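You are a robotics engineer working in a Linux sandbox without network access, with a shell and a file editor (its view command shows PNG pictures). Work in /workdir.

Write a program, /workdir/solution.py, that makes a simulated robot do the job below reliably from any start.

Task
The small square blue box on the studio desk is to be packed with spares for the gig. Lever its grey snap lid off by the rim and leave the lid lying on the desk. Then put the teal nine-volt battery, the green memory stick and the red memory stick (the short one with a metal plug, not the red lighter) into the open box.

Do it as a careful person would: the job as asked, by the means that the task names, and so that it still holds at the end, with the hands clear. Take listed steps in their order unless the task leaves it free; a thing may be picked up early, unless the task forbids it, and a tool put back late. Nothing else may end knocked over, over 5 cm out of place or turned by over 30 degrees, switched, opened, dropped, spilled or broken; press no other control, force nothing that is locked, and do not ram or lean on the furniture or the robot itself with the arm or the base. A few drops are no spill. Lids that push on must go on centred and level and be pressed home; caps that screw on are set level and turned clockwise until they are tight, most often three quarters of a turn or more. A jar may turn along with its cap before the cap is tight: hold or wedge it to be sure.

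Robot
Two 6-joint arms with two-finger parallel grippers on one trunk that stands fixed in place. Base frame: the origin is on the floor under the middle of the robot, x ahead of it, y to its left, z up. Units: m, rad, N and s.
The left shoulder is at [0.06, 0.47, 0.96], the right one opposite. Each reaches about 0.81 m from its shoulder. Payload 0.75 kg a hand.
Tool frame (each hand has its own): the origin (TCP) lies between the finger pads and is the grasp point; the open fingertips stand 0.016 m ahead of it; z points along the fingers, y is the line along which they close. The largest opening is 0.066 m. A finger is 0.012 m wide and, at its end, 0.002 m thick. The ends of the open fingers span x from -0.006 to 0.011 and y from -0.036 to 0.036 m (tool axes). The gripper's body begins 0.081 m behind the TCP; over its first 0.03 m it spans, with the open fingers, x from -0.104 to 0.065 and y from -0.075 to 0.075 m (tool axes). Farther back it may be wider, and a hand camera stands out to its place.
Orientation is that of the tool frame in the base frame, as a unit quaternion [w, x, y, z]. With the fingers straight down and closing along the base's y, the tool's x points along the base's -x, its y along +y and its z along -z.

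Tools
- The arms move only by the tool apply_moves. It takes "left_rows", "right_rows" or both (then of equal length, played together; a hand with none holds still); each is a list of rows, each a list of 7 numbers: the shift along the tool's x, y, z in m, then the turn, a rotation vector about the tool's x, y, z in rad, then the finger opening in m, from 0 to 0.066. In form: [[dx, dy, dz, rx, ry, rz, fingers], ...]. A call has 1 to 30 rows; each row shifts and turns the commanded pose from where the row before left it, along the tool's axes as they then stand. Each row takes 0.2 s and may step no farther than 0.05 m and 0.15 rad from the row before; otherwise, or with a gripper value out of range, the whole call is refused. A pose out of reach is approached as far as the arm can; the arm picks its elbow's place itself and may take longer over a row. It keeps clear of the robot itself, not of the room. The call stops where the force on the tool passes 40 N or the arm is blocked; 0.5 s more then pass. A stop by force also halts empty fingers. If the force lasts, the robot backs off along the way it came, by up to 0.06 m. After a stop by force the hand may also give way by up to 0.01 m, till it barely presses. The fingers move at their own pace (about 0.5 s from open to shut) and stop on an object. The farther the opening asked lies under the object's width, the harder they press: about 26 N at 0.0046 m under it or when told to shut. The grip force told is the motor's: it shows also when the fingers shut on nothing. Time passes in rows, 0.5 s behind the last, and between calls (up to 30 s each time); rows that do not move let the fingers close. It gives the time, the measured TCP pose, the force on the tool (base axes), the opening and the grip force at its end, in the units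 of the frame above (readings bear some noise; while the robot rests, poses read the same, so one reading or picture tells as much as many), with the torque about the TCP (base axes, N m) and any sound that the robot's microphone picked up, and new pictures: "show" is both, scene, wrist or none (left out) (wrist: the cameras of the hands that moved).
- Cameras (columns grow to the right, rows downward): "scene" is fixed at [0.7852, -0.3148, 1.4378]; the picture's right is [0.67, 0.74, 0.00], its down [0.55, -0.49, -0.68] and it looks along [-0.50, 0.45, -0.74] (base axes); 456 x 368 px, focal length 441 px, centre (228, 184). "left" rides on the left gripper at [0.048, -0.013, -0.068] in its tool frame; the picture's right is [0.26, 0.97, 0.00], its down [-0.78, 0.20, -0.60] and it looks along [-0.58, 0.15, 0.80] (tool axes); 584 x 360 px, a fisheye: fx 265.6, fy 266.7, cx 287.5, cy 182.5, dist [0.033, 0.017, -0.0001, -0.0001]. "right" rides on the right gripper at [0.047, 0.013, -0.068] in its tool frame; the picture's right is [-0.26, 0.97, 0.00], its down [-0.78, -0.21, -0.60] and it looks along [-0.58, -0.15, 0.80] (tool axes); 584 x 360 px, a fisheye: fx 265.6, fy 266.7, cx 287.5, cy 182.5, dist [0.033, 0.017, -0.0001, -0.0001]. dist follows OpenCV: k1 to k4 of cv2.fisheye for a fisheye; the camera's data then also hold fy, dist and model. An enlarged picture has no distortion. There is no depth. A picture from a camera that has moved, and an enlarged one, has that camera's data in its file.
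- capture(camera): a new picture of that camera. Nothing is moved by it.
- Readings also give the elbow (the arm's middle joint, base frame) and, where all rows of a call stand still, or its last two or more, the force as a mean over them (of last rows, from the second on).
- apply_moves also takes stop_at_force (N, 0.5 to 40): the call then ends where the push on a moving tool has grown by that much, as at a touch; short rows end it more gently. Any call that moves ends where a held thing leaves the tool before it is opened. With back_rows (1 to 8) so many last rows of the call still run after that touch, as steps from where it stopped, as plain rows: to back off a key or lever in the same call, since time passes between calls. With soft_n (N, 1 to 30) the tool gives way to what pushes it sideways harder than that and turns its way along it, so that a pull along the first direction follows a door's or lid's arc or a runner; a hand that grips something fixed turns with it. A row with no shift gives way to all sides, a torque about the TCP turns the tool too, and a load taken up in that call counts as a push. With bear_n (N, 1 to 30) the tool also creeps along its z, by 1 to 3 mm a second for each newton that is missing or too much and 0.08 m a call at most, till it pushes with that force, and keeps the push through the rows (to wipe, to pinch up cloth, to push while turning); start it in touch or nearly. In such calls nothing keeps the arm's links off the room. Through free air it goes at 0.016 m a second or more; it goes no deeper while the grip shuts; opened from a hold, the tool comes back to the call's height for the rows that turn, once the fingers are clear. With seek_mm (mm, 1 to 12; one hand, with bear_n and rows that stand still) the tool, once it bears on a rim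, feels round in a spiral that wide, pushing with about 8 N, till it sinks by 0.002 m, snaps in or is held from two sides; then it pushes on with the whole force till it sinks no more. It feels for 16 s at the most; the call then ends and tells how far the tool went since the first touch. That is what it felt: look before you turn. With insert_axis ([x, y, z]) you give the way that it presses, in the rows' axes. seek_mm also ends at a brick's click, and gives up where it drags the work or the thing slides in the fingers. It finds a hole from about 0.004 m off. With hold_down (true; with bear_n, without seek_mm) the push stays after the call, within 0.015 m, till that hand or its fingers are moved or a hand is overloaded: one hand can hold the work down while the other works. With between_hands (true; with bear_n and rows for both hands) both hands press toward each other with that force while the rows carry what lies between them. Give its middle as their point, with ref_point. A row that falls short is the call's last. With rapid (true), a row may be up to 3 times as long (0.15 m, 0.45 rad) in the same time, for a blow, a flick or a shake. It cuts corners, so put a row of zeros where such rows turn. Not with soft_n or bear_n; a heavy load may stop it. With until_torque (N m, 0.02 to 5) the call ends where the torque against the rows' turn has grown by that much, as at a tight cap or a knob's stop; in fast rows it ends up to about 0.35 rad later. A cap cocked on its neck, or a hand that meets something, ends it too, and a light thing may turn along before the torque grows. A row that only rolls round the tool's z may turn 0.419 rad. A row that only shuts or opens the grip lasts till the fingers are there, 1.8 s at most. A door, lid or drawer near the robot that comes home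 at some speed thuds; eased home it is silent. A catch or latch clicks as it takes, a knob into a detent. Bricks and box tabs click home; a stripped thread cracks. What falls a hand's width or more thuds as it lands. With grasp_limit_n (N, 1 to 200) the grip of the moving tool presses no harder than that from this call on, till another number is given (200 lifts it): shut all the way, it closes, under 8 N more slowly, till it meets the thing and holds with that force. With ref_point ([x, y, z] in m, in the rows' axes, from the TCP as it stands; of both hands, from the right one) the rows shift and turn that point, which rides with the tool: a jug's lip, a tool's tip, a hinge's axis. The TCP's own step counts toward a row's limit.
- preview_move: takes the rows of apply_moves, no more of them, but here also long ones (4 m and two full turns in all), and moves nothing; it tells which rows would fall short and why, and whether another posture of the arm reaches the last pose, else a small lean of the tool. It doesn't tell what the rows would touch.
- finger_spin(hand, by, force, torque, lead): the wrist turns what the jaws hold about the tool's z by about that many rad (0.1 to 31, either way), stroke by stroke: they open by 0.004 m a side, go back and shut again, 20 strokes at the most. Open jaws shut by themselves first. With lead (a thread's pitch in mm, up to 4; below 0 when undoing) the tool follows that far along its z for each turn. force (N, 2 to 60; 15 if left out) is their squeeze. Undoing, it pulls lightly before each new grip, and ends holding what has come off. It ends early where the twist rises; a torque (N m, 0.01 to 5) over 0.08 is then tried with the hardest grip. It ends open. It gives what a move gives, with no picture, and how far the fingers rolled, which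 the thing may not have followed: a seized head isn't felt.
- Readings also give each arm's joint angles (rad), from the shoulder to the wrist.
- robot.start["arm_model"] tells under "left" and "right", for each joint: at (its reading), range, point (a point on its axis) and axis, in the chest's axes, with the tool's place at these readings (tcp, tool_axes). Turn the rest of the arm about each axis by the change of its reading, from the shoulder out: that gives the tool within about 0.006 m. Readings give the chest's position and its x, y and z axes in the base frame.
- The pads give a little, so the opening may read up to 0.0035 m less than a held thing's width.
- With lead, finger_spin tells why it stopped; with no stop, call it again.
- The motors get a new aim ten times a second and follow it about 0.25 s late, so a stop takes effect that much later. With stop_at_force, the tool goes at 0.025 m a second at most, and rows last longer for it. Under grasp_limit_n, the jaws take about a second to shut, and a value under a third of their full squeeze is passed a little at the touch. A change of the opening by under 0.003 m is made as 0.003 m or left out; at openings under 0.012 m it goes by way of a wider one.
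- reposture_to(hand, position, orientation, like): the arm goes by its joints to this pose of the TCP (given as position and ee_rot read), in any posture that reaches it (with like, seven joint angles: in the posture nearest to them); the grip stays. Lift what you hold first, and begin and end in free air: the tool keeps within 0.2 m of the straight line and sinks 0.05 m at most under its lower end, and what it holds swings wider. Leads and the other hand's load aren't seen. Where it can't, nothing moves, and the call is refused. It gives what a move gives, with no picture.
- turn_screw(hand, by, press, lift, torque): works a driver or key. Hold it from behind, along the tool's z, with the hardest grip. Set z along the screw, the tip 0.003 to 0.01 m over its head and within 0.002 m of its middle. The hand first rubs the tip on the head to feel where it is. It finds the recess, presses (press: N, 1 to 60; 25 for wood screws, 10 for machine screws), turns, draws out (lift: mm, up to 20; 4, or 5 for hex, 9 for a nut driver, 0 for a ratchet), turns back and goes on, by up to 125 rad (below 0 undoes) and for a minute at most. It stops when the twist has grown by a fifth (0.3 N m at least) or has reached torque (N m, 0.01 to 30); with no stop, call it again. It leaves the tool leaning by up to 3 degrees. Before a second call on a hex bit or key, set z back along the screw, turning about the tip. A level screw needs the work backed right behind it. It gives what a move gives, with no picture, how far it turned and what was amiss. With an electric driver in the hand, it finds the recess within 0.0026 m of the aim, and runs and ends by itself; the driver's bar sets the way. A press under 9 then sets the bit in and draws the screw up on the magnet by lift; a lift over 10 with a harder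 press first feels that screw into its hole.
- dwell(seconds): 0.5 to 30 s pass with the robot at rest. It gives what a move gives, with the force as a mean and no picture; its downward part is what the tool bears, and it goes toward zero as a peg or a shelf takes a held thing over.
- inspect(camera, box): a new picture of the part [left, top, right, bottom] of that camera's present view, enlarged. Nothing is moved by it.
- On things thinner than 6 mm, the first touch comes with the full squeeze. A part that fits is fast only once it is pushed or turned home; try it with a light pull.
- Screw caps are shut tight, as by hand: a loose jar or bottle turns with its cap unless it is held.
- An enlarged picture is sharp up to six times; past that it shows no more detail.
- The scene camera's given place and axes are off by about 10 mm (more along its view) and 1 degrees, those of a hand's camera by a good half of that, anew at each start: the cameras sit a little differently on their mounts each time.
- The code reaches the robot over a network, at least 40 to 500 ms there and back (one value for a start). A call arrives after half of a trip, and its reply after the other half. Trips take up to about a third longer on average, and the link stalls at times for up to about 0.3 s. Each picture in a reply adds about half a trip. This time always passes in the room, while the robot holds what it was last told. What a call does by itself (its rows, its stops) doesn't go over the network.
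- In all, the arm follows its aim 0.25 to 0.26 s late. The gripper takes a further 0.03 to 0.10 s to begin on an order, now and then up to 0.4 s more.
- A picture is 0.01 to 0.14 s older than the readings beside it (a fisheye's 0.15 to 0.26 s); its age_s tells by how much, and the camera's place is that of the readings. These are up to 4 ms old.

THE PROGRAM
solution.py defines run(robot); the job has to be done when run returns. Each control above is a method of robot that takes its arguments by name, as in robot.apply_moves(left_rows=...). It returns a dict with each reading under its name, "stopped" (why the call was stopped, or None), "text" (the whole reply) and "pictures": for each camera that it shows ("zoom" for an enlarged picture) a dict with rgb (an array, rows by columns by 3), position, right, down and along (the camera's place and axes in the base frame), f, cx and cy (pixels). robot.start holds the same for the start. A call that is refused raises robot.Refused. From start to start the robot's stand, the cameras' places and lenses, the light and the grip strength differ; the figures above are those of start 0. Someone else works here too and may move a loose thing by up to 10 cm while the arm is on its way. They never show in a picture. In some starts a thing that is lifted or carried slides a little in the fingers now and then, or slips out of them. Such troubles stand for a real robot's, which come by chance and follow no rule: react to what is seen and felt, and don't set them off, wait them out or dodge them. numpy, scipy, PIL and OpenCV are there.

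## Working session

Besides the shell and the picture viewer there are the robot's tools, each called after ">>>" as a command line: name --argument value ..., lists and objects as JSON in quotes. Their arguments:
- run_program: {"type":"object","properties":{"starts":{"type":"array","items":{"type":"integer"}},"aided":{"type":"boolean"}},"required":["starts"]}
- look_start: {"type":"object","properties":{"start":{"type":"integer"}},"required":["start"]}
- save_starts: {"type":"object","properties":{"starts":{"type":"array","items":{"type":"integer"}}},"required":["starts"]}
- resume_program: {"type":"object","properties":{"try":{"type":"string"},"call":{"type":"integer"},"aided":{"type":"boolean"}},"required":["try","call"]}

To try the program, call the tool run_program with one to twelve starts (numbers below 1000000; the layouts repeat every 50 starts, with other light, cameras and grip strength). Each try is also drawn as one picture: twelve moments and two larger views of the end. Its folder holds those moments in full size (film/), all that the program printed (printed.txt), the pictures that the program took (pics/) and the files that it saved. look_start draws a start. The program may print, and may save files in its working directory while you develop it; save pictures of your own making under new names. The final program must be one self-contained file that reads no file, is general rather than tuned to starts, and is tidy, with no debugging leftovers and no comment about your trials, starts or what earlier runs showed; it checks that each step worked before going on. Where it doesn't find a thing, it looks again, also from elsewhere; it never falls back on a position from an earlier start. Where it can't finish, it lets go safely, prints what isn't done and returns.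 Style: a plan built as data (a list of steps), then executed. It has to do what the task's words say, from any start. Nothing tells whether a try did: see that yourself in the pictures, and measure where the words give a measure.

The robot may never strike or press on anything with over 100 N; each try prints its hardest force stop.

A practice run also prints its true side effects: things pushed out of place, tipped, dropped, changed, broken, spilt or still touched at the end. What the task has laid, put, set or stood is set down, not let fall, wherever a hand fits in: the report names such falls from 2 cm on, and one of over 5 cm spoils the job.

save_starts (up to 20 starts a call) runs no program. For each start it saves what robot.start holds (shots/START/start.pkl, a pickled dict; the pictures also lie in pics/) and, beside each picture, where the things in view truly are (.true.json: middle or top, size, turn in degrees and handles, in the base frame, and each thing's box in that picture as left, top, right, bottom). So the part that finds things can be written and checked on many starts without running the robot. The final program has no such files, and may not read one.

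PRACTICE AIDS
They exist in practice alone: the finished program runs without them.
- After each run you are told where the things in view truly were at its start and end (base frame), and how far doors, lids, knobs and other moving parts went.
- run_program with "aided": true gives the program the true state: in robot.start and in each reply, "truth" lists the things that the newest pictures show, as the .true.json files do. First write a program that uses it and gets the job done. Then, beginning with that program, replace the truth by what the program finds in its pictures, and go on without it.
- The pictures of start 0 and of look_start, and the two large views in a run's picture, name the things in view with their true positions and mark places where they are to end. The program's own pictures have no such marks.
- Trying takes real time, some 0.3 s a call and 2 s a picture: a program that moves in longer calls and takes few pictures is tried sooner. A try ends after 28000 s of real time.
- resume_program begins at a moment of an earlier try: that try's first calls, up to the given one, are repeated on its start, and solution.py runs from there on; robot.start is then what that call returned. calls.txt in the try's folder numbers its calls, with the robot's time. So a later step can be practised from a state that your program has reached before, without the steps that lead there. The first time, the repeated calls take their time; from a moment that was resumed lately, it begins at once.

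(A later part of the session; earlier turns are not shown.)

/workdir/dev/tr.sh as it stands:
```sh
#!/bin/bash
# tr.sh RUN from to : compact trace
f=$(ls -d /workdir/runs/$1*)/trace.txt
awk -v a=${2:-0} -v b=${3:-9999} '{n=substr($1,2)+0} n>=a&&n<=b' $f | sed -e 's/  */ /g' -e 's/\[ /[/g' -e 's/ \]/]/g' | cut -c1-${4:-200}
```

```bash
cd /workdir; dev/tr.sh 026 0 70 190
```

```text
[1] TRUE box [440, 80, 771] y-90 t0 | battery [480, -140, 792] y-90 t0 | stick [426, -80, 787] y-90 t0 | stick [516, -70, 787] y-90 t0 | box lid [440, 80, 803] y-90 t0
[1] l [311.7 167.5 1089.] lag[-0.9 1.1 -1.8] w60.1 f0 F[-8. 10. -11.] r [335.4 -112. 1043.9] lag[-0.5 -0.5 -4.1] w60.1 f0 F[-7. -9. -9.] 
[2] l [295.8 164. 1089.6] lag[3.2 -2.4 -6.2] w45.0 f0 F[13. -15. 8.] r [318.5 -110. 1043.8] lag[2.6 1.5 -9.2] w45.0 f0 F[14. 18. 6.] 
[3] l [277. 163.7 1095.2] lag[4.4 -2.7 -5.6] w25.1 f0 F[12. -15. 6.] r [298.5 -110.3 1050.] lag[2.6 1.2 -8.] w25.1 f0 F[13. 18. 7.] 
[3] mount [-10.4 2. 6.4] 0.92
[3] mount [-4.9 -1.9 -7.8] 0.92
[3] == survey left
[4] v004_001_SHUT_BOX wide e0.99 c0.96 s1.00 at[434. 68.3 732.4] yaw0.1 lean1.2 d[-11. -13.7 -17.6]
[4] v004_002_OPEN_BOX wide e0.46 c0.17 s0.36 at[657.5 62.5 745.2] yaw-2.5 lean5.1 d[198.5 -19.5 -4.8]
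[5] r [297.6 -299.8 985.7] lag[0.2 1.4 -2.3] w25.1 f0 F[12. 9. 3.] 
[6] l [369.7 72.7 955.8] lag[-0.7 2. 1.6] w49.9 f0 F[-12. 18. -5.] 
[6] v006_003_SHUT_BOX wide e0.97 c0.90 s1.00 at[450.7 80.5 752.3] yaw0.7 lean2.5 d[-1.3 -1.5 2.3]
[6] v006_004_OPEN_BOX wide e0.20 c0.31 s0.87 at[370.3 72.8 787.6] yaw0.5 lean0.2 d[-11.7 11.8 37.6]
[6] v006_005_BATTERY wide e0.92 c0.85 s0.43 at[493.1 -152.6 771.5] yaw1.8 lean2.6 d[-0.9 3.4 2.4]
[6] v006_006_BATTERY_ON_EDGE wide e0.63 c0.78 s0.47 at[487.1 -147.1 772.5] yaw0.1 lean2.8 d[0.1 1.9 3.5]
[6] v006_007_RED_STICK wide e0.91 c0.83 s1.00 at[433.2 -86.7 776.1] yaw1.9 lean3.3 d[-4.8 6.3 7.]
[7] l [361.5 102.8 942.6] lag[-1.2 -2.4 -11.1] w60.1 f0 F[13. -19. 1.] 
[7] v007_009_SHUT_BOX near e0.98 c0.97 s1.00 at[439.8 78.9 748.7] yaw0.6 lean0.6 d[-2.5 1.7 -0.3]
[8] v008_010_SHUT_BOX near e0.99 c0.96 s1.00 at[433.8 68.1 732.1] yaw0.1 lean1.2 d[-7.8 -11.6 -17.2]
[8] == close_in 
[9] l [443.9 167.3 889.3] lag[-0.7 -1.5 4.4] w45.0 f0 F[-4. 1. 5.] r [444.6 -4.7 888.9] lag[-0.5 -2.3 4.4] w18.0 f0 F[-13. -13. 4.] 
[9] v009_012_SHUT_BOX near e0.98 c0.96 s1.00 at[427.7 77.1 746.7] yaw-1.1 lean2.7 d[-13.8 -2.6 -2.6]
[9] v009_013_SHUT_BOX near e0.77 c0.95 s0.93 at[447.7 83.3 756.2] yaw-4.2 lean2.2 d[6.2 3.6 6.8]
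[10] l [436.6 145.4 837.7] lag[-2.5 1.1 2.8] w45.0 f0 F[-13. 7. 6.] r [448.8 13.4 852.2] lag[-0. -1.3 4.] w18.0 f0 F[-13. -14. 5.] 
[10] v010_014_SHUT_BOX near e0.88 c0.88 s0.94 at[432.6 76.6 745.3] yaw-1.9 lean0.7 d[-1.9 0.4 -1.4]
[10] v010_015_SHUT_BOX near e0.88 c0.87 s0.84 at[448.9 76.8 753.4] yaw-3.4 lean1.8 d[-1.6 -2. -0.1]
[11] l [439.2 124.8 816.4] lag[-1.3 0.2 3.1] w45.0 f0 F[-13. 7. 6.] r [452.8 25.5 830.8] lag[1.2 -1. 4.2] w18.0 f0 F[-15. -13. 4.] 
[11] v011_016_SHUT_BOX near e0.94 c0.82 s0.89 at[434.6 75.8 746.3] yaw-1.4 lean0.6 d[0.9 -0.4 0.7]
[11] v011_017_SHUT_BOX near e0.90 c0.90 s0.78 at[451.6 77.2 752.9] yaw-3.4 lean0.4 d[-0.4 0.4 -0.5]
[12] l [437.2 116.6 810.7] lag[-1.6 1. 3.3] w45.0 f0 F[-11. 8. 6.] r [451.6 32.2 821.8] lag[1.7 -0.3 8.2] w18.3 f1 F[-13. -14. 8.] 
[12] v012_018_SHUT_BOX near e0.92 c0.75 s0.82 at[433.9 76.6 746.6] yaw-1.3 lean0.2 d[0. 0.9 0.2]
[12] v012_019_SHUT_BOX near e0.79 c0.86 s0.70 at[451.5 78.3 753.5] yaw-3.5 lean0.1 d[0.3 0.7 0.4]
[12] == spring_snap 
[13] TRUE box [440, 81, 771] y-90 t0 | battery [480, -140, 792] y-90 t0 | stick [426, -80, 787] y-90 t0 | stick [516, -70, 787] y-90 t0 | box lid [440, 81, 803] y-90 t0
[13] l [436.4 114.6 809.8] lag[-1.5 1. 2.4] w45.0 f0 F[-13. 8. 7.] r [451.3 33.9 822.] lag[2.4 -0.6 8.4] w18.3 f1 F[-13. -14. 8.] 
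[14] l [438.3 114. 809.8] lag[1.1 2.4 2.4] w45.3 f2 F[-3. 7. 6.] r [450.8 34.7 821.8] lag[2.7 -1.9 8.2] w18.3 f1 F[-13. -16. 7.] 
[15] TRUE box [441, 81, 771] y-90 t0 | battery [480, -140, 792] y-90 t0 | stick [426, -80, 787] y-90 t0 | stick [516, -70, 787] y-90 t0 | box lid [441, 81, 803] y-90 t0
[15] l [440.4 113.8 810.2] lag[4.5 4.1 2.8] w45.3 f1 F[2. 6. 3.] r [451.4 35. 821.6] lag[4. -3.6 8.] w18.6 f1 F[-14. -18. 8.] 
[16] TRUE box [443, 81, 771] y-90 t0 | battery [480, -140, 792] y-90 t0 | stick [426, -80, 787] y-90 t0 | stick [516, -70, 787] y-90 t0 | box lid [443, 81, 803] y-90 t0
[16] l [440.9 113.9 809.1] lag[7. 6.2 1.7] w45.6 f2 F[5. 5. 3.] r [455.4 35.2 821.8] lag[8.8 -5.5 8.2] w18.3 f8 F[-8. -14. 8.] 
[17] TRUE box [445, 82, 771] y-89 t0 | battery [480, -140, 792] y-90 t0 | stick [426, -80, 787] y-90 t0 | stick [516, -70, 787] y-90 t0 | box lid [445, 82, 803] y-89 t0
[18] TRUE box [445, 81, 771] y-89 t0 | battery [480, -140, 792] y-90 t0 | stick [426, -80, 787] y-90 t0 | stick [516, -70, 787] y-90 t0 | box lid [445, 81, 803] y-89 t0
[18] l [439.3 113.8 806.6] lag[7.4 8.1 -0.8] w45.6 f2 F[5. 7. 0.] r [458.4 34.9 822.7] lag[13.7 -7.9 9.1] w17.0 f2 F[4. -8. 7.] 
[19] l [439.3 113.7 806.6] lag[9. 9.9 -0.8] w45.6 f2 F[8. 9. 1.] r [458.4 34.9 822.3] lag[15.6 -10. 8.7] w17.0 f3 F[6. -8. 6.] 
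[20] l [439.4 113.7 806.3] lag[10.7 11.9 -1.1] w45.9 f2 F[10. 10. 1.] r [458.6 35.1 821.9] lag[17.7 -11.9 8.3] w17.0 f4 F[7. -9. 8.] 
[21] TRUE box [445, 81, 771] y-89 t0 | battery [480, -140, 792] y-90 t0 | stick [426, -80, 787] y-90 t0 | stick [516, -70, 787] y-90 t0 | box lid [445, 82, 803] y-89 t0
[21] l [439.5 113.6 805.6] lag[12.5 13.8 -1.8] w45.9 f3 F[10. 11. 3.] r [458.8 35.2 821.8] lag[19.7 -14. 8.2] w17.0 f3 F[7. -12. 8.] 
[22] TRUE box [445, 82, 771] y-89 t0 | battery [480, -140, 792] y-90 t0 | stick [426, -80, 787] y-90 t0 | stick [516, -70, 787] y-90 t0 | box lid [445, 82, 803] y-89 t0
[22] l [439.4 113.8 804.8] lag[14. 15.9 -2.6] w45.9 f2 F[10. 13. 1.] r [459.1 35.4 821.8] lag[21.9 -15.9 8.2] w17.4 f4 F[-1. -22. 10.] 
[22] == recover
[23] l [439.2 113.9 804.6] lag[13.8 16. -2.8] w46.2 f3 F[8. 14. 2.] 
[24] TRUE box [425, 99, 771] y-89 t0 | battery [480, -140, 792] y-90 t0 | stick [426, -80, 787] y-90 t0 | stick [516, -70, 787] y-90 t0 | box lid [425, 99, 803] y-89 t0
[24] l [422. 133.6 818.9] lag[-2.9 -2.3 -9.9] w45.0 f0 F[14. -8. -12.] 
[25] r [437.1 52.5 819.9] lag[-0.1 1.2 6.3] w35.3 f0 F[-6. -9. 5.] 
[26] TRUE box [425, 95, 771] y-89 t0 | battery [480, -140, 792] y-90 t0 | stick [426, -80, 787] y-90 t0 | stick [516, -70, 787] y-90 t0 | box lid [425, 95, 803] y-89 t0
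[26] r [431. 17. 828.3] lag[-4. 0.1 -17.3] w35.3 f0 F[15. 15. -10.] 
[27] l [419.1 135.7 886.5] lag[-5.8 -0.2 -13.9] w45.0 f0 F[-1. 0. -10.] 
[28] r [429.9 15.1 878.6] lag[-5.1 -1.8 -21.9] w35.3 f0 F[-2. -0. -9.] 
[28] == survey left
[29] r [305.9 -294.8 1013.1] lag[0.8 3.4 -2.2] w35.3 f0 F[12. 10. 2.] 
[30] l [374. 110.7 980.7] lag[-1.9 1.8 4.1] w60.1 f0 F[-12. 18. -6.] 
[30] v030_020_SHUT_BOX near e0.98 c0.78 s1.00 at[438.1 93.4 753.8] yaw1.4 lean3.0 d[-13.4 15.2 0.4]
[31] v031_021_SHUT_BOX near e0.99 c0.96 s1.00 at[418.9 83.4 731.7] yaw0.6 lean1.3 d[-7.2 -10.7 -18.9]
[31] == close_in 
[32] l [429.1 175.3 893.2] lag[0.6 -3.7 9.] w45.0 f0 F[3. -3. 5.] r [429.5 8.6 891.3] lag[-0.8 -1.2 5.4] w18.3 f0 F[-8. -8. 3.] 
[32] v032_023_SHUT_BOX near e0.96 c0.95 s1.00 at[411. 90.4 747.6] yaw-0.5 lean3.1 d[-15. -3.7 -3.]
[32] v032_024_SHUT_BOX near e0.78 c0.92 s0.92 at[433.3 100.4 756.1] yaw-3.6 lean3.2 d[7.3 6.3 5.4]
[33] l [418.7 162. 834.5] lag[-2.8 0.3 4.7] w45.0 f0 F[-14. 6. 6.] r [436.4 29.2 852.3] lag[-1.3 -0.2 5.9] w18.3 f0 F[-12. -14. 5.] 
[33] v033_025_SHUT_BOX near e0.97 c0.80 s0.96 at[417.5 90.9 746.1] yaw-0.9 lean0.2 d[-1.4 -0.5 -0.2]
[33] v033_026_SHUT_BOX near e0.81 c0.91 s0.84 at[435.9 91.2 752.3] yaw-3.4 lean0.7 d[-2.5 -3.5 -0.4]
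[34] l [421.2 140. 817.2] lag[-2.8 -0.1 5.1] w45.0 f0 F[-13. 7. 6.] r [436.2 41. 830.3] lag[-1.2 -0. 6.] w18.3 f0 F[-13. -15. 6.] 
[34] v034_027_SHUT_BOX near e0.94 c0.80 s0.87 at[418.5 91.2 746.3] yaw-0.8 lean0.3 d[0.8 0.5 0.1]
[34] v034_028_SHUT_BOX near e0.86 c0.86 s0.76 at[436.6 92.5 753.] yaw-2.7 lean0.6 d[0. 0.2 0.]
[35] l [421.7 130.5 810.4] lag[-2.6 -0.7 5.] w45.0 f0 F[-13. 7. 7.] r [440.4 47.8 821.8] lag[1.5 0.6 9.6] w18.6 f0 F[-14. -14. 7.] 
[35] v035_029_SHUT_BOX near e0.93 c0.81 s0.81 at[418.2 91.3 746.5] yaw-0.8 lean0.2 d[-0.1 0.4 0.]
[35] v035_030_SHUT_BOX near e0.81 c0.89 s0.74 at[436.2 93.6 753.7] yaw-2.7 lean0.5 d[-1. 0.5 0.2]
[35] == spring_snap 
[36] TRUE box [424, 96, 771] y-89 t0 | battery [480, -140, 792] y-90 t0 | stick [426, -80, 787] y-90 t0 | stick [516, -70, 787] y-90 t0 | box lid [424, 96, 803] y-89 t0
[36] l [422. 129.1 810.3] lag[-1.2 -0.1 4.9] w45.0 f0 F[-9. 7. 6.] r [439.7 48.4 821.8] lag[2.7 -0.8 9.6] w18.3 f1 F[-8. -11. 6.] 
[37] TRUE box [424, 96, 771] y-90 t0 | battery [480, -140, 792] y-90 t0 | stick [426, -80, 787] y-90 t0 | stick [516, -70, 787] y-90 t0 | box lid [424, 96, 803] y-90 t0
[37] l [422.6 128.7 810.2] lag[0.6 1.5 4.8] w45.3 f1 F[-6. 8. 6.] r [438.5 49.8 821.7] lag[3.3 -1.5 9.5] w18.6 f1 F[-8. -13. 7.] 
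[38] TRUE box [428, 98, 771] y-89 t0 | battery [480, -140, 792] y-90 t0 | stick [426, -80, 787] y-90 t0 | stick [516, -70, 787] y-90 t0 | box lid [428, 98, 803] y-89 t0
[39] TRUE box [428, 96, 771] y-89 t0 | battery [480, -140, 792] y-90 t0 | stick [426, -80, 787] y-90 t0 | stick [516, -70, 787] y-90 t0 | box lid [428, 96, 803] y-89 t0
[39] l [423.8 128.7 808.5] lag[3.2 3.5 3.1] w45.6 f1 F[-3. 8. 6.] r [441.5 50. 822.4] lag[7.7 -3.4 10.2] w17.0 f2 F[-1. -7. 6.] 
[40] l [424.3 128.9 808.5] lag[5.4 5.7 3.1] w45.6 f2 F[2. 9. 3.] r [441.8 50.4 822.] lag[10. -5.1 9.8] w17.7 f2 F[3. -6. 7.] 
[41] TRUE box [428, 96, 771] y-89 t0 | battery [480, -140, 792] y-90 t0 | stick [426, -80, 787] y-90 t0 | stick [516, -70, 787] y-90 t0 | box lid [428, 97, 803] y-89 t0
[41] l [424.8 128.8 808.] lag[7.7 7.5 2.6] w45.6 f2 F[4. 11. 4.] r [442.3 50.4 822.] lag[12.4 -7.2 9.8] w17.7 f3 F[2. -10. 9.] 
[42] TRUE box [428, 97, 771] y-89 t0 | battery [480, -140, 792] y-90 t0 | stick [426, -80, 787] y-90 t0 | stick [516, -70, 787] y-90 t0 | box lid [428, 97, 803] y-89 t0
[42] l [425. 128.9 807.2] lag[10. 9.6 1.8] w45.9 f2 F[8. 10. 3.] r [442.5 50.6 821.8] lag[14.5 -9.1 9.6] w18.0 f3 F[0. -13. 8.] 
[43] TRUE box [428, 97, 771] y-88 t0 | battery [480, -140, 792] y-90 t0 | stick [426, -80, 787] y-90 t0 | stick [516, -70, 787] y-90 t0 | box lid [429, 97, 803] y-88 t0
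[43] l [424.9 128.9 806.] lag[11.9 11.6 0.6] w45.9 f2 F[11. 11. 1.] r [442.8 50.8 821.7] lag[16.7 -11. 9.5] w18.0 f3 F[1. -18. 9.] 
[44] TRUE box [429, 97, 771] y-88 t0 | battery [480, -140, 792] y-90 t0 | stick [426, -80, 787] y-90 t0 | stick [516, -70, 787] y-90 t0 | box lid [429, 97, 803] y-88 t0
[44] l [424.8 129. 805.2] lag[13.8 13.7 -0.2] w45.9 f3 F[10. 13. 2.] r [442.9 51.1 821.5] lag[18.7 -12.8 9.3] w18.3 f4 F[-1. -21. 11.] 
[45] l [424.2 129.1 803.9] lag[15.2 15.7 -1.5] w46.2 f3 F[12. 14. 1.] r [443.3 51.4 821.5] lag[21. -14.6 9.3] w18.3 f3 F[-3. -23. 12.] 
[46] l [423.2 129.1 802.8] lag[16.1 17.7 -2.6] w46.2 f4 F[12. 18. 1.] r [443.2 51.5 821.5] lag[22.8 -16.5 9.3] w18.3 f4 F[-10. -29. 12.] 
[46] == recover
[47] l [422.8 129.1 802.5] lag[15.7 17.7 -2.9] w46.2 f4 F[11. 18. 1.] 
[48] TRUE box [407, 114, 771] y-88 t0 | battery [480, -140, 792] y-90 t0 | stick [426, -80, 787] y-90 t0 | stick [516, -70, 787] y-90 t0 | box lid [407, 114, 803] y-88 t0
[49] l [405.1 149.1 817.] lag[-0.9 -0.1 -9.8] w45.0 f0 F[11. -7. -11.] 
[50] r [422.2 67.6 821.7] lag[1.8 -0.4 9.5] w34.4 f0 F[-4. -4. -0.] 
[51] TRUE box [407, 113, 771] y-88 t0 | battery [480, -140, 792] y-90 t0 | stick [426, -80, 787] y-90 t0 | stick [516, -70, 787] y-90 t0 | box lid [407, 113, 803] y-88 t0
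[51] r [418.1 32.8 842.] lag[-0.4 -0.9 -5.4] w34.4 f0 F[14. 15. -9.] 
[52] l [402.1 151.1 886.8] lag[-3.9 1.9 -13.6] w45.0 f0 F[-3. 1. -9.] 
[53] r [416.4 29.3 890.6] lag[-2.1 -4.4 -9.8] w34.4 f0 F[-1. -0. -10.] 
[53] == survey left
[54] r [302.5 -295.5 1013.9] lag[0.4 0.1 3.5] w34.4 f0 F[11. 10. 3.] 
[55] l [357.2 124.6 979.1] lag[-1.5 3. 2.5] w60.1 f0 F[-11. 16. -6.] 
[55] v055_031_SHUT_BOX near e0.99 c0.73 s1.00 at[419.6 109.6 753.6] yaw3.0 lean2.9 d[-16.6 16.6 0.2]
[56] v056_032_SHUT_BOX near e0.99 c0.94 s1.00 at[400.8 101.3 731.8] yaw2.4 lean1.3 d[-7.2 -8.6 -18.9]
[56] == close_in 
[57] l [409.8 192.2 893.1] lag[2.2 -1.4 7.4] w45.0 f0 F[4. -2. 7.] r [415.7 25.6 900.3] lag[0.5 -4.2 15.9] w18.6 f0 F[-13. -14. 3.] 
[57] v057_034_SHUT_BOX near e0.97 c0.95 s1.00 at[393.2 108.6 747.3] yaw1.3 lean2.9 d[-14.8 -1.4 -3.3]
[57] v057_035_SHUT_BOX near e0.85 c0.93 s0.97 at[411.9 116.8 755.4] yaw-1.5 lean3.2 d[3.9 6.9 4.8]
[58] l [398.4 178.5 834.8] lag[-1.2 1. 3.5] w45.0 f0 F[-12. 5. 7.] r [419.7 47.2 851.7] lag[0.9 -2.4 16.1] w18.6 f0 F[-13. -14. 6.] 
[58] v058_036_SHUT_BOX near e0.96 c0.80 s0.96 at[399.3 108.7 746.3] yaw0.9 lean0.1 d[-1.2 -0.7 0.1]
[58] v058_037_SHUT_BOX near e0.79 c0.90 s0.85 at[417.6 109.6 752.8] yaw-1.2 lean0.5 d[-0.8 -2.3 0.4]
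[59] l [401.3 157.9 817.5] lag[-1.2 0.6 4.] w45.0 f0 F[-11. 7. 6.] r [421.1 59.5 831.1] lag[2.2 -1.6 16.8] w18.6 f0 F[-14. -14. 6.] 
[59] v059_038_SHUT_BOX near e0.93 c0.78 s0.87 at[400.4 108.5 746.6] yaw1.0 lean0.2 d[0.9 -0.1 0.2]
[59] v059_039_SHUT_BOX near e0.82 c0.89 s0.78 at[418.4 110.5 753.1] yaw-1.1 lean0.1 d[0.1 0.3 -0.1]
[60] l [402.3 148.9 810.8] lag[-1. 0.9 4.1] w45.0 f0 F[-11. 6. 7.] r [421.1 65.3 821.5] lag[3.2 -0.9 20.3] w18.6 f1 F[-12. -14. 8.] 
[60] v060_040_SHUT_BOX near e0.89 c0.79 s0.82 at[399.9 109. 747.] yaw0.8 lean0.1 d[-0.2 0.6 0.4]
[60] v060_041_SHUT_BOX near e0.75 c0.88 s0.75 at[417.8 110.8 753.6] yaw-1.1 lean0.2 d[-0.5 0.1 0.3]
[60] == spring_snap 
[61] TRUE box [407, 114, 771] y-88 t0 | battery [480, -140, 792] y-90 t0 | stick [426, -80, 787] y-90 t0 | stick [516, -70, 787] y-90 t0 | box lid [407, 114, 803] y-88 t0
[61] l [402.8 147.3 810.2] lag[0.6 1.3 3.5] w45.3 f1 F[-7. 6. 5.] r [421.6 68. 822.2] lag[5.1 -0.3 21.] w17.4 f4 F[-1. -5. 6.] 
[62] TRUE box [410, 114, 771] y-87 t1 | battery [480, -140, 792] y-90 t0 | stick [426, -80, 787] y-90 t0 | stick [516, -70, 787] y-90 t0 | box lid [410, 115, 804] y-87 t1
[62] l [404. 147.7 809.6] lag[2.9 3.7 2.9] w45.3 f0 F[-4. 4. 5.] r [423.1 68.1 822.9] lag[8.2 -2.2 21.7] w17.7 f2 F[-8. -10. 4.] 
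[63] TRUE box [410, 114, 771] y-88 t0 | battery [480, -140, 792] y-90 t0 | stick [426, -80, 787] y-90 t0 | stick [516, -70, 787] y-90 t0 | box lid [410, 114, 803] y-88 t0
[63] l [404. 146.8 809.3] lag[4.4 4.9 2.6] w45.6 f2 F[-3. 9. 6.] r [422.6 68.1 821.4] lag[9.7 -4.2 20.2] w18.6 f2 F[-5. -13. 8.] 
[64] TRUE box [411, 114, 772] y-87 t1 | battery [480, -140, 792] y-90 t0 | stick [426, -80, 787] y-90 t0 | stick [516, -70, 787] y-90 t0 | box lid [411, 114, 804] y-87 t1
[64] l [404.8 146.6 808.8] lag[6.7 6.7 2.1] w45.6 f2 F[1. 9. 3.] r [424.7 68.6 822.8] lag[13.7 -5.8 21.6] w18.9 f2 F[-0. -10. 6.] 
[65] TRUE box [411, 113, 771] y-87 t0 | battery [480, -140, 792] y-90 t0 | stick [426, -80, 787] y-90 t0 | stick [516, -70, 787] y-90 t0 | box lid [411, 113, 803] y-87 t0
[65] l [404.9 145.6 808.5] lag[8.6 7.7 1.8] w45.9 f3 F[3. 10. 4.] r [425.5 68.1 821.1] lag[16.5 -8.3 19.9] w18.6 f11 F[-4. -16. 8.] 
[66] TRUE box [411, 114, 771] y-87 t0 | battery [480, -140, 792] y-90 t0 | stick [426, -80, 787] y-90 t0 | stick [516, -70, 787] y-90 t0 | box lid [411, 114, 803] y-87 t0
[66] l [405.2 145.8 808.] lag[10.7 9.9 1.3] w45.9 f2 F[8. 11. 3.] r [426. 68. 821.1] lag[18.9 -10.5 19.9] w18.9 f6 F[3. -12. 7.] 
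[67] TRUE box [412, 114, 771] y-87 t0 | battery [480, -140, 792] y-90 t0 | stick [426, -80, 787] y-90 t0 | stick [516, -70, 787] y-90 t0 | box lid [412, 114, 803] y-87 t0
[67] l [405.2 146. 807.3] lag[12.5 12.2 0.6] w45.9 f3 F[9. 14. 4.] r [426.3 68.1 820.9] lag[21.2 -12.4 19.7] w18.9 f5 F[0. -17. 10.] 
[68] TRUE box [412, 114, 771] y-86 t0 | battery [480, -140, 792] y-90 t0 | stick [426, -80, 787] y-90 t0 | stick [516, -70, 787] y-90 t0 | box lid [412, 114, 803] y-86 t0
[68] l [405.3 145.9 806.3] lag[14.5 14.1 -0.4] w46.2 f3 F[9. 16. 3.] r [426.8 68.5 821.1] lag[23.7 -14. 19.9] w18.9 f6 F[-1. -21. 11.] 
[69] l [405.2 145.9 805.8] lag[16.3 16.1 -0.9] w46.2 f3 F[9. 17. 3.] r [427.3 68.7 821.1] lag[26.1 -15.9 19.9] w18.9 f5 F[-4. -26. 12.] 
[70] l [404.5 145.9 804.7] lag[17.5 18.1 -2.] w46.5 f4 F[10. 19. 2.] r [427.8 68.7 821.] lag[28.6 -17.9 19.8] w18.9 f6 F[-0. -24. 11.] 
[70] == recover
```

```bash
cd /workdir; dev/tr.sh 026 80 150 170 | sed -e 's/ F\[[^]]*\]//g' -e 's/| battery.*| box lid/| lid/' 
```

```text
[80] v080_043_SHUT_BOX near e0.99 c0.93 s1.00 at[384.6 119.5 730.4] yaw4.7 lean1.3 d[-7.6 -10.2 -19.9]
[80] == close_in 
[81] l [390.5 212.5 892.1] lag[2.2 -0.7 6.2] w45.0 f0 r [406.4 47.4 905.7] lag[4.2 -5.4 26.2] w18.0 f0 
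[81] v081_045_SHUT_BOX near e0.97 c0.95 s1.00 at[376.2 126.8 747.6] yaw3.5 lean3.2 d[-15.9 -2.8 -2.7]
[81] v081_046_SHUT_BOX near e0.85 c0.92 s1.00 at[395.9 136. 755.1] yaw1.3 lean3.5 d[3.8 6.4 4.8]
[82] l [379.2 197.7 835.5] lag[-1.4 2.4 2.8] w45.0 f0 r [409.9 67.5 853.6] lag[6.2 -2.6 28.7] w18.0 f0 
[82] v082_047_SHUT_BOX near e0.96 c0.76 s0.96 at[383. 127.6 746.4] yaw3.4 lean0.3 d[-1.2 -0.3 0.]
[82] v082_048_SHUT_BOX near e0.76 c0.94 s0.86 at[404.2 129.5 754.4] yaw0.6 lean0.5 d[0.3 -1.6 2.4]
[83] l [383.2 176.2 818.3] lag[-1.4 1.6 4.] w45.0 f0 r [406.3 78.2 830.4] lag[6. -2.6 27.4] w18.0 f0 
[83] v083_049_SHUT_BOX near e0.93 c0.75 s0.88 at[384. 126.7 746.8] yaw3.3 lean0.2 d[0.5 -0.7 0.2]
[83] v083_050_SHUT_BOX near e0.83 c0.88 s0.77 at[402. 128.7 753.5] yaw1.4 lean0.6 d[-1.3 -1. -1.]
[84] TRUE box [391, 134, 771] y-85 t0 | lid [391, 134, 803] y-85 t0
[84] l [384.7 167. 810.8] lag[-0.8 1.8 3.8] w45.0 f0 r [408.4 85.5 821.4] lag[7.9 -0.3 30.4] w18.3 f0 
[84] v084_051_SHUT_BOX near e0.91 c0.76 s0.81 at[384.3 129.3 747.3] yaw3.3 lean0.1 d[0.5 2.8 0.4]
[84] v084_052_SHUT_BOX near e0.80 c0.86 s0.73 at[402.3 131.5 753.5] yaw1.6 lean0.1 d[-0.4 2.4 -0.2]
[84] == spring_snap 
[85] TRUE box [391, 133, 771] y-85 t0 | lid [391, 133, 803] y-85 t0
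[85] l [385.4 166.7 810.4] lag[0.8 3.6 3.4] w45.3 f1 r [408.7 86.2 821.3] lag[9.9 -1.6 30.3] w18.3 f0 
[86] TRUE box [391, 132, 771] y-86 t0 | lid [391, 132, 803] y-86 t0
[86] l [385.4 165.1 809.8] lag[1.8 4. 2.8] w45.3 f2 r [408.5 86.7 821.3] lag[11.5 -3. 30.3] w18.6 f0 
[87] TRUE box [393, 132, 771] y-85 t0 | lid [393, 132, 803] y-85 t0
[87] l [386.5 164.9 809.2] lag[4. 5.9 2.2] w45.6 f1 r [410.5 86.6 822.1] lag[15.2 -5.1 31.1] w18.6 f1 
[88] TRUE box [394, 132, 771] y-84 t1 | lid [394, 132, 804] y-84 t1
[88] l [386.9 164.5 808.8] lag[5.8 7.6 1.8] w45.9 f2 r [412.4 87.1 822.6] lag[19.1 -6.5 31.6] w18.6 f2 
[89] TRUE box [394, 123, 771] y-84 t0 | lid [393, 141, 804] y-85 t2
[89] l [381.3 156.1 809.7] lag[1.7 1.3 2.7] w45.0 f1 r [400.5 94.6 822.] lag[9.3 -1. 31.] w18.0 f0 pop
[89] == lever_up 
[90] TRUE box [393, 122, 771] y-84 t0 | lid [392, 139, 804] y-86 t1
[90] r [397. 92.6 863.4] lag[5.8 -3. 4.4] w18.0 f0 
[91] r [393.4 54.2 957.9] lag[3.2 -1.8 6.9] w18.0 f0 
[92] TRUE box [394, 120, 771] y-84 t0 | lid [393, 134, 806] y-85 t4
[92] l [381. 155.6 809.5] lag[1.4 0.8 2.5] w34.1 f0 
[93] TRUE box [394, 119, 772] y-84 t2 | lid [393, 132, 807] y-85 t6
[93] l [380.9 154.9 810.6] lag[1.3 0.1 3.6] w30.1 f29 
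[94] TRUE box [391, 130, 771] y-84 t0 | lid [390, 131, 830] y-86 t3
[94] l [379.1 154.8 844.9] lag[-0.5 -0. -7.7] w19.5 f29 
[95] TRUE box [391, 130, 771] y-84 t0 | lid [386, 133, 865] y-87 t3
[95] l [375.8 156.9 879.9] lag[-3.8 2.1 -12.] w19.5 f29 
[95] == lay_lid 
[96] TRUE box [391, 130, 771] y-84 t0 | lid [410, 229, 872] y-86 t3
[96] l [400. 253.2 885.7] lag[-1. -0.5 -6.2] w19.5 f28 
[97] TRUE box [391, 130, 771] y-84 t0 | lid [406, 231, 778] y-86 t3
[97] l [394.9 254.3 793.3] lag[-3.2 -2. 4.2] w19.5 f28 
[97] err [-2.2 -1.5 2.2]
[98] TRUE box [391, 130, 771] y-84 t0 | lid [406, 232, 776] y-86 t2
[98] l [395. 254.3 793.3] lag[-3.1 -2. 4.2] w30.4 f0 
[99] TRUE box [391, 130, 771] y-84 t0 | lid [407, 237, 767] y-87 t1
[99] l [397.7 255.3 778.8] lag[-2.6 -1.7 5.2] w45.3 f0 
[100] TRUE box [391, 130, 771] y-84 t0 | lid [409, 242, 763] y-90 t
[100] l [402.4 274.4 777.8] lag[3.8 -2.3 5.1] w45.3 f0 
[101] TRUE box [391, 130, 771] y-84 t0 | lid [408, 241, 761] y-89 t
[101] l [390.4 300. 813.9] lag[-0.4 -2.3 -6.] w45.3 f0 
[101] == check_lid
[101] == survey left
[102] r [296.8 -298.4 1019.] lag[-0.1 -1.9 8.4] w18.0 f0 
[103] l [388.2 301.1 884.5] lag[-2.6 -1.2 -6.1] w45.3 f0 
[104] l [323.4 166.2 978.5] lag[-1.4 3.4 1.7] w60.5 f0 
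[104] v104_053_OPEN_BOX near e0.82 c0.84 s1.00 at[405.5 128.6 752.1] yaw6.6 lean2.9 d[3.2 -3.1 -1.5]
[105] v105_054_OPEN_BOX near e0.87 c0.90 s1.00 at[384.5 117.5 729.3] yaw6.5 lean2.0 d[-9.5 -10.8 -19.]
[106] v106_056_LID near e0.93 c1.00 s1.00 at[411.4 242.9 742.2] yaw1.7 lean2.6 d[15.1 17.6 -5.1]
[106] == pick right battery Grip(quarter_turns=0, pitch=60)
[107] l [301.6 294.9 1003.4] lag[0.2 -1.7 -1.9] w60.5 f0 
[108] r [434.2 -156.3 901.6] lag[1.3 -4.9 21.2] w48.0 f0 
[108] v108_057_BATTERY near e1.00 c0.98 s1.00 at[485.5 -141.1 774.3] yaw-4.9 lean1.0 d[-7.2 11.4 2.8]
[109] r [452. -136. 849.7] lag[3.5 -3. 23.] w48.0 f0 
[109] v109_058_BATTERY near e1.00 c0.97 s1.00 at[482.4 -145. 775.4] yaw-4.3 lean2.2 d[-3.1 -4. 1.2]
[110] r [462.9 -139.7 822.9] lag[3.6 1.2 24.4] w48.0 f0 
[110] v110_059_BATTERY near e0.94 c0.96 s1.00 at[482.7 -146.1 777.] yaw-4.2 lean2.3 d[0.3 -0.8 1.6]
[111] r [475.8 -144.8 800.] lag[2.3 2.4 25.7] w47.7 f0 
[112] r [477.1 -144.4 800.4] lag[2.3 4. 27.3] w47.7 f0 
[113] r [478.3 -144.3 800.] lag[3.5 5.7 28.5] w48.0 f0 
[114] r [479. -144.1 800.1] lag[5.4 7.6 29.9] w48.0 f0 
[115] err [1.9 1.9 1.3]
[115] v115_060_BATTERY near e1.00 c0.96 s1.00 at[483.2 -145.7 779.8] yaw-4.1 lean2.9 d[0.4 0.7 2.8]
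[116] TRUE box [391, 130, 771] y-84 t0 | lid [408, 241, 761] y-89 t
[116] r [482. -147. 799.9] lag[8.4 4.7 29.7] w24.8 f29 
[117] TRUE box [391, 130, 771] y-84 t0 | lid [408, 241, 761] y-89 t
[117] r [476.6 -152.3 853.5] lag[3. -0.6 6.2] w24.8 f29 
[117] == lower_into_box right battery
[118] TRUE box [391, 130, 771] y-84 t0 | lid [408, 241, 761] y-89 t0
[118] r [400.3 103.3 911.7] lag[6.5 -4.5 26.4] w24.8 f29 
[118] v118_061_BATTERY hand e0.90 c0.95 s0.89 at[401.1 104.9 892.3] yaw84.7 lean2.0 d[-0.5 -2.7 0.9]
[118] v118_062_OPEN_BOX near e0.86 c0.50 s0.56 at[388.2 136.4 752.6] yaw3.3 lean0.3 d[-5.9 8. 4.3]
[118] v118_063_SHUT_BOX wide e0.41 c0.91 s0.52 at[386.7 197.4 763.5] yaw-2.0 lean2.1 d[-72.3 87.4 15.2]
[118] v118_064_OPEN_BOX wide e0.48 c0.89 s0.58 at[386.9 157.5 752.1] yaw3.3 lean0.7 d[-9.1 -8.5 3.8]
[119] TRUE box [391, 130, 771] y-84 t0 | lid [408, 241, 761] y-89 t0
[119] r [394.2 138.6 842.3] lag[8.2 -2.1 27.5] w24.8 f29 
[119] v119_065_BATTERY hand e0.98 c0.78 s0.90 at[395. 139.8 823.] yaw72.0 lean2.0 d[-0.1 -0.3 0.1]
[119] v119_066_OPEN_BOX near e0.95 c0.69 s0.51 at[388.8 132.3 751.] yaw3.0 lean3.1 d[1.5 -4.2 -1.7]
[120] TRUE box [391, 130, 771] y-84 t0 | lid [408, 241, 761] y-89 t0
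[120] r [397.3 133.1 827.1] lag[6.8 0.5 25.1] w24.8 f29 
[121] TRUE box [391, 130, 771] y-84 t0 | lid [408, 241, 761] y-89 t0
[121] r [397.4 129.5 821.6] lag[5.5 -0.5 17.1] w24.8 f29 
[122] TRUE box [391, 130, 771] y-84 t0 | lid [408, 241, 761] y-89 t0
[122] r [394.8 125.8 840.4] lag[1.6 -5.2 -6.1] w24.8 f29 
[123] TRUE box [391, 130, 771] y-84 t0 | lid [408, 241, 761] y-89 t0
[123] r [401. 134.5 856.] lag[3.9 -1.2 28.5] w24.8 f29 
[123] err [2.3 4. 26.5]
[124] TRUE box [391, 130, 771] y-84 t0 | lid [408, 241, 761] y-89 t0
[124] r [402.8 134.6 792.9] lag[8. 2.9 33.8] w24.8 f29 
[125] TRUE box [390, 129, 771] y-84 t0 | lid [408, 241, 761] y-89 t0
[125] r [400.8 131.1 782.2] lag[10.1 3.5 28.5] w24.8 f29 
[126] TRUE box [386, 122, 771] y-84 t0 | lid [408, 241, 761] y-89 t0
[126] r [394.1 122. 802.3] lag[5.5 -5. -2.2] w24.8 f29 
[127] TRUE box [386, 122, 771] y-84 t0 | lid [408, 241, 761] y-89 t0
[127] r [401.3 134. 813.9] lag[8.2 -1.5 28.4] w24.8 f29 
[127] err [2.6 3.5 26.4]
[127] == let_go right
[128] TRUE box [386, 123, 771] y-84 t0 | lid [408, 241, 761] y-89 t
[128] r [401. 134.4 814.3] lag[7.9 -1.1 28.8] w32.9 f0 
[129] r [397.7 130.3 857.1] lag[4.6 -5.2 -0.8] w32.9 f0 
[130] r [388.6 110.1 890.3] lag[1.8 -1.7 2.5] w49.9 f0 
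[130] v130_067_OPEN_BOX near e0.67 c0.47 s0.60 at[390.4 126.7 746.] yaw3.3 lean1.2 d[-3.1 -4. -4.9]
[130] v130_068_SHUT_BOX wide e0.32 c0.84 s0.75 at[435.9 80.4 768.8] yaw-9.7 lean1.1 d[-23.1 5.4 17.9]
[130] v130_069_OPEN_BOX wide e0.63 c0.48 s0.59 at[390.3 126.6 746.] yaw3.2 lean1.3 d[-5.7 -4.4 -4.9]
[130] v130_070_BATTERY wide e0.68 c0.92 s0.83 at[389.7 122.6 785.8] yaw56.6 lean5.6 d[-12.2 -13.1 -9.2]
[130] == recover
[131] v131_071_BATTERY wide e0.54 c0.54 s1.00 at[374.2 85.5 738.9] yaw97.2 lean1.3 d[-14.8 -10.5 -27.3]
[131] v131_072_BATTERY_ON_EDGE wide e0.86 c0.41 s0.51 at[564. 103.1 726.9] yaw-103.5 lean0.6 d[175. 7.1 -39.2]
[132] r [297.9 -299.7 1010.8] lag[-0.3 -1.4 7.7] w49.9 f0 
[133] l [503.3 105.9 952.8] lag[-1.2 3.4 2.5] w50.5 f0 
[133] v133_073_BATTERY wide e0.61 c0.32 s1.00 at[627.4 143.6 658.] yaw75.8 lean0.3 d[49.4 12.6 -108.2]
[133] v133_074_BATTERY_ON_EDGE wide e0.60 c0.32 s1.00 at[598.9 133.3 706.5] yaw78.7 lean5.2 d[27.9 2.3 -59.6]
[134] l [302. 295.5 1001.4] lag[0.8 -1.1 -1.7] w50.5 f0 
[135] r [380.6 -135.1 965.5] lag[-0.3 -7.5 20.8] w49.9 f0 
[135] v135_075_BATTERY wide e0.75 c0.88 s0.94 at[428.1 185.3 747.7] yaw-117.2 lean0.5 d[18.1 19.3 -18.4]
[135] v135_076_BATTERY_ON_EDGE wide e0.90 c0.91 s0.54 at[405.3 157.3 762.2] yaw153.0 lean8.2 d[2.3 5.3 -3.9]
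[135] v135_077_GREEN_STICK wide e0.88 c0.57 s0.08 at[565.7 -59.5 716.9] yaw-3.5 lean0.1 d[36.7 12.5 -49.2]
[135] == pick left battery Grip(quarter_turns=2, pitch=88)
[136] r [301.2 -295.2 1010.9] lag[0.9 -2.7 7.8] w49.9 f0 
[137] l [400.6 161.1 901.2] lag[-3.5 4.5 1.9] w39.4 f0 
[137] v137_078_BATTERY_ON_EDGE near e0.52 c0.59 s1.00 at[400.1 142.4 766.9] yaw156.7 lean1.1 d[-5.6 -13. 4.8]
[137] v137_079_BATTERY wide e0.57 c0.81 s1.00 at[410.7 125.1 718.5] yaw-121.8 lean2.1 d[7.7 -5.9 -47.6]
[137] v137_080_BATTERY_ON_EDGE wide e0.53 c0.85 s1.00 at[414.5 122.4 728.3] yaw-154.2 lean2.4 d[18.5 -8.6 -37.9]
[137] == recover
[138] v138_081_BATTERY wide e0.60 c0.79 s1.00 at[347.8 99.9 699.2] yaw-115.8 lean1.3 d[-41.2 -45.1 -67.]
[138] v138_082_BATTERY_ON_EDGE wide e0.62 c0.60 s1.00 at[384.9 145.5 766.2] yaw-23.1 lean1.5 d[-4.1 -6.5 0.1]
[139] l [329.1 141. 961.] lag[0.9 -0. -8.4] w50.5 f0 
[139] v139_083_BATTERY wide e0.52 c0.90 s1.00 at[410.1 136.8 752.9] yaw-123.3 lean0.9 d[0.1 -1.2 -13.2]
[139] v139_084_BATTERY_ON_EDGE wide e0.60 c0.94 s1.00 at[421.8 134.5 735.1] yaw-148.1 lean6.1 d[18.8 3.5 -31.1]
[139] == pick left battery Grip(quarter_turns=2, pitch=88)
[140] l [417.4 134.1 875.8] lag[-2.4 1.8 3.6] w39.4 f0 
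[140] v140_086_BATTERY_ON_EDGE near e0.53 c0.80 s1.00 at[406.1 146.5 726.3] yaw-145.4 lean5.7 d[-16. 13.3 -8.7]
[140] v140_087_BATTERY wide e0.53 c0.94 s1.00 at[401.4 134.8 767.] yaw58.1 lean1.8 d[19.4 17.8 0.9]
[140] v140_088_BATTERY_ON_EDGE wide e0.60 c0.80 s0.76 at[390.8 120.4 748.9] yaw70.4 lean4.8 d[8.8 3.4 -17.3]
[140] == recover
[140] == pick left battery Grip(quarter_turns=2, pitch=88)
[141] l [391.1 125.1 889.8] lag[-1.5 4.8 -15.2] w39.4 f0 
[141] v141_089_BATTERY_ON_EDGE near e0.45 c0.74 s1.00 at[398.2 139.5 749.2] yaw59.7 lean0.6 d[8.5 19. 0.4]
[141] v141_090_BATTERY wide e0.52 c0.83 s1.00 at[409. 129.4 717.] yaw-27.5 lean5.6 d[6. -1.6 -49.2]
[141] v141_091_BATTERY_ON_EDGE wide e0.57 c0.80 s1.00 at[405. 122.1 729.2] yaw12.1 lean3.3 d[9. -8.9 -36.9]
[142] l [407.6 115.8 823.7] lag[1.1 -2.2 7.3] w39.4 f0 
[142] v142_092_BATTERY_ON_EDGE near e0.59 c0.92 s1.00 at[406.2 122.5 723.9] yaw2.6 lean6.3 d[1.3 -0.3 -5.3]
[142] v142_093_BATTERY wide e0.63 c0.82 s1.00 at[411.5 130.7 729.1] yaw149.4 lean2.8 d[8.5 -0.3 -37.]
[142] v142_094_BATTERY_ON_EDGE wide e0.40 c0.94 s1.00 at[408.6 125.1 714.5] yaw-41.7 lean3.2 d[5.6 -5.9 -51.6]
[143] TRUE box [389, 127, 771] y-85 t0 | lid [408, 241, 761] y-89 t
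[143] l [405.5 119.9 781.5] lag[1.6 -2.9 7.6] w39.4 f0 
[143] v143_095_BATTERY_ON_EDGE near e0.36 c0.80 s0.84 at[397.1 108. 724.5] yaw-13.6 lean1.1 d[-7.8 -13.8 0.6]
[143] v143_096_BATTERY wide e0.73 c0.82 s0.82 at[398.7 108.1 751.2] yaw130.4 lean1.6 d[9.7 -8.9 -15.]
[143] v143_097_BATTERY_ON_EDGE wide e0.31 c0.70 s0.83 at[397.1 92.5 729.9] yaw-50.3 lean0.3 d[8.1 -24.5 -36.2]
[143] == recover
[144] TRUE box [382, 132, 771] y-85 t0 | lid [408, 241, 761] y-89 t
[144] l [399.7 126.8 875.5] lag[-4.2 4. -17.6] w39.4 f0 
[144] == pick left battery Grip(quarter_turns=2, pitch=88)
[145] l [401.1 108.7 899.5] lag[-0.5 3.4 0.5] w48.4 f0 
[145] v145_098_BATTERY near e0.67 c0.62 s1.00 at[404.3 136. 747.8] yaw128.7 lean2.2 d[5.7 28.1 -3.4]
[145] v145_099_BATTERY wide e0.63 c0.60 s0.88 at[395. 146.4 754.8] yaw128.5 lean1.2 d[6. 8.4 -11.4]
[145] v145_100_BATTERY_ON_EDGE wide e0.93 c0.88 s0.75 at[389.3 144.8 767.2] yaw-52.3 lean4.3 d[7.3 -0.2 1.]
[145] == recover
[146] l [301.2 293.9 999.7] lag[0.7 -2.7 -3.4] w48.4 f0 
[146] cpu 26.422326847
```

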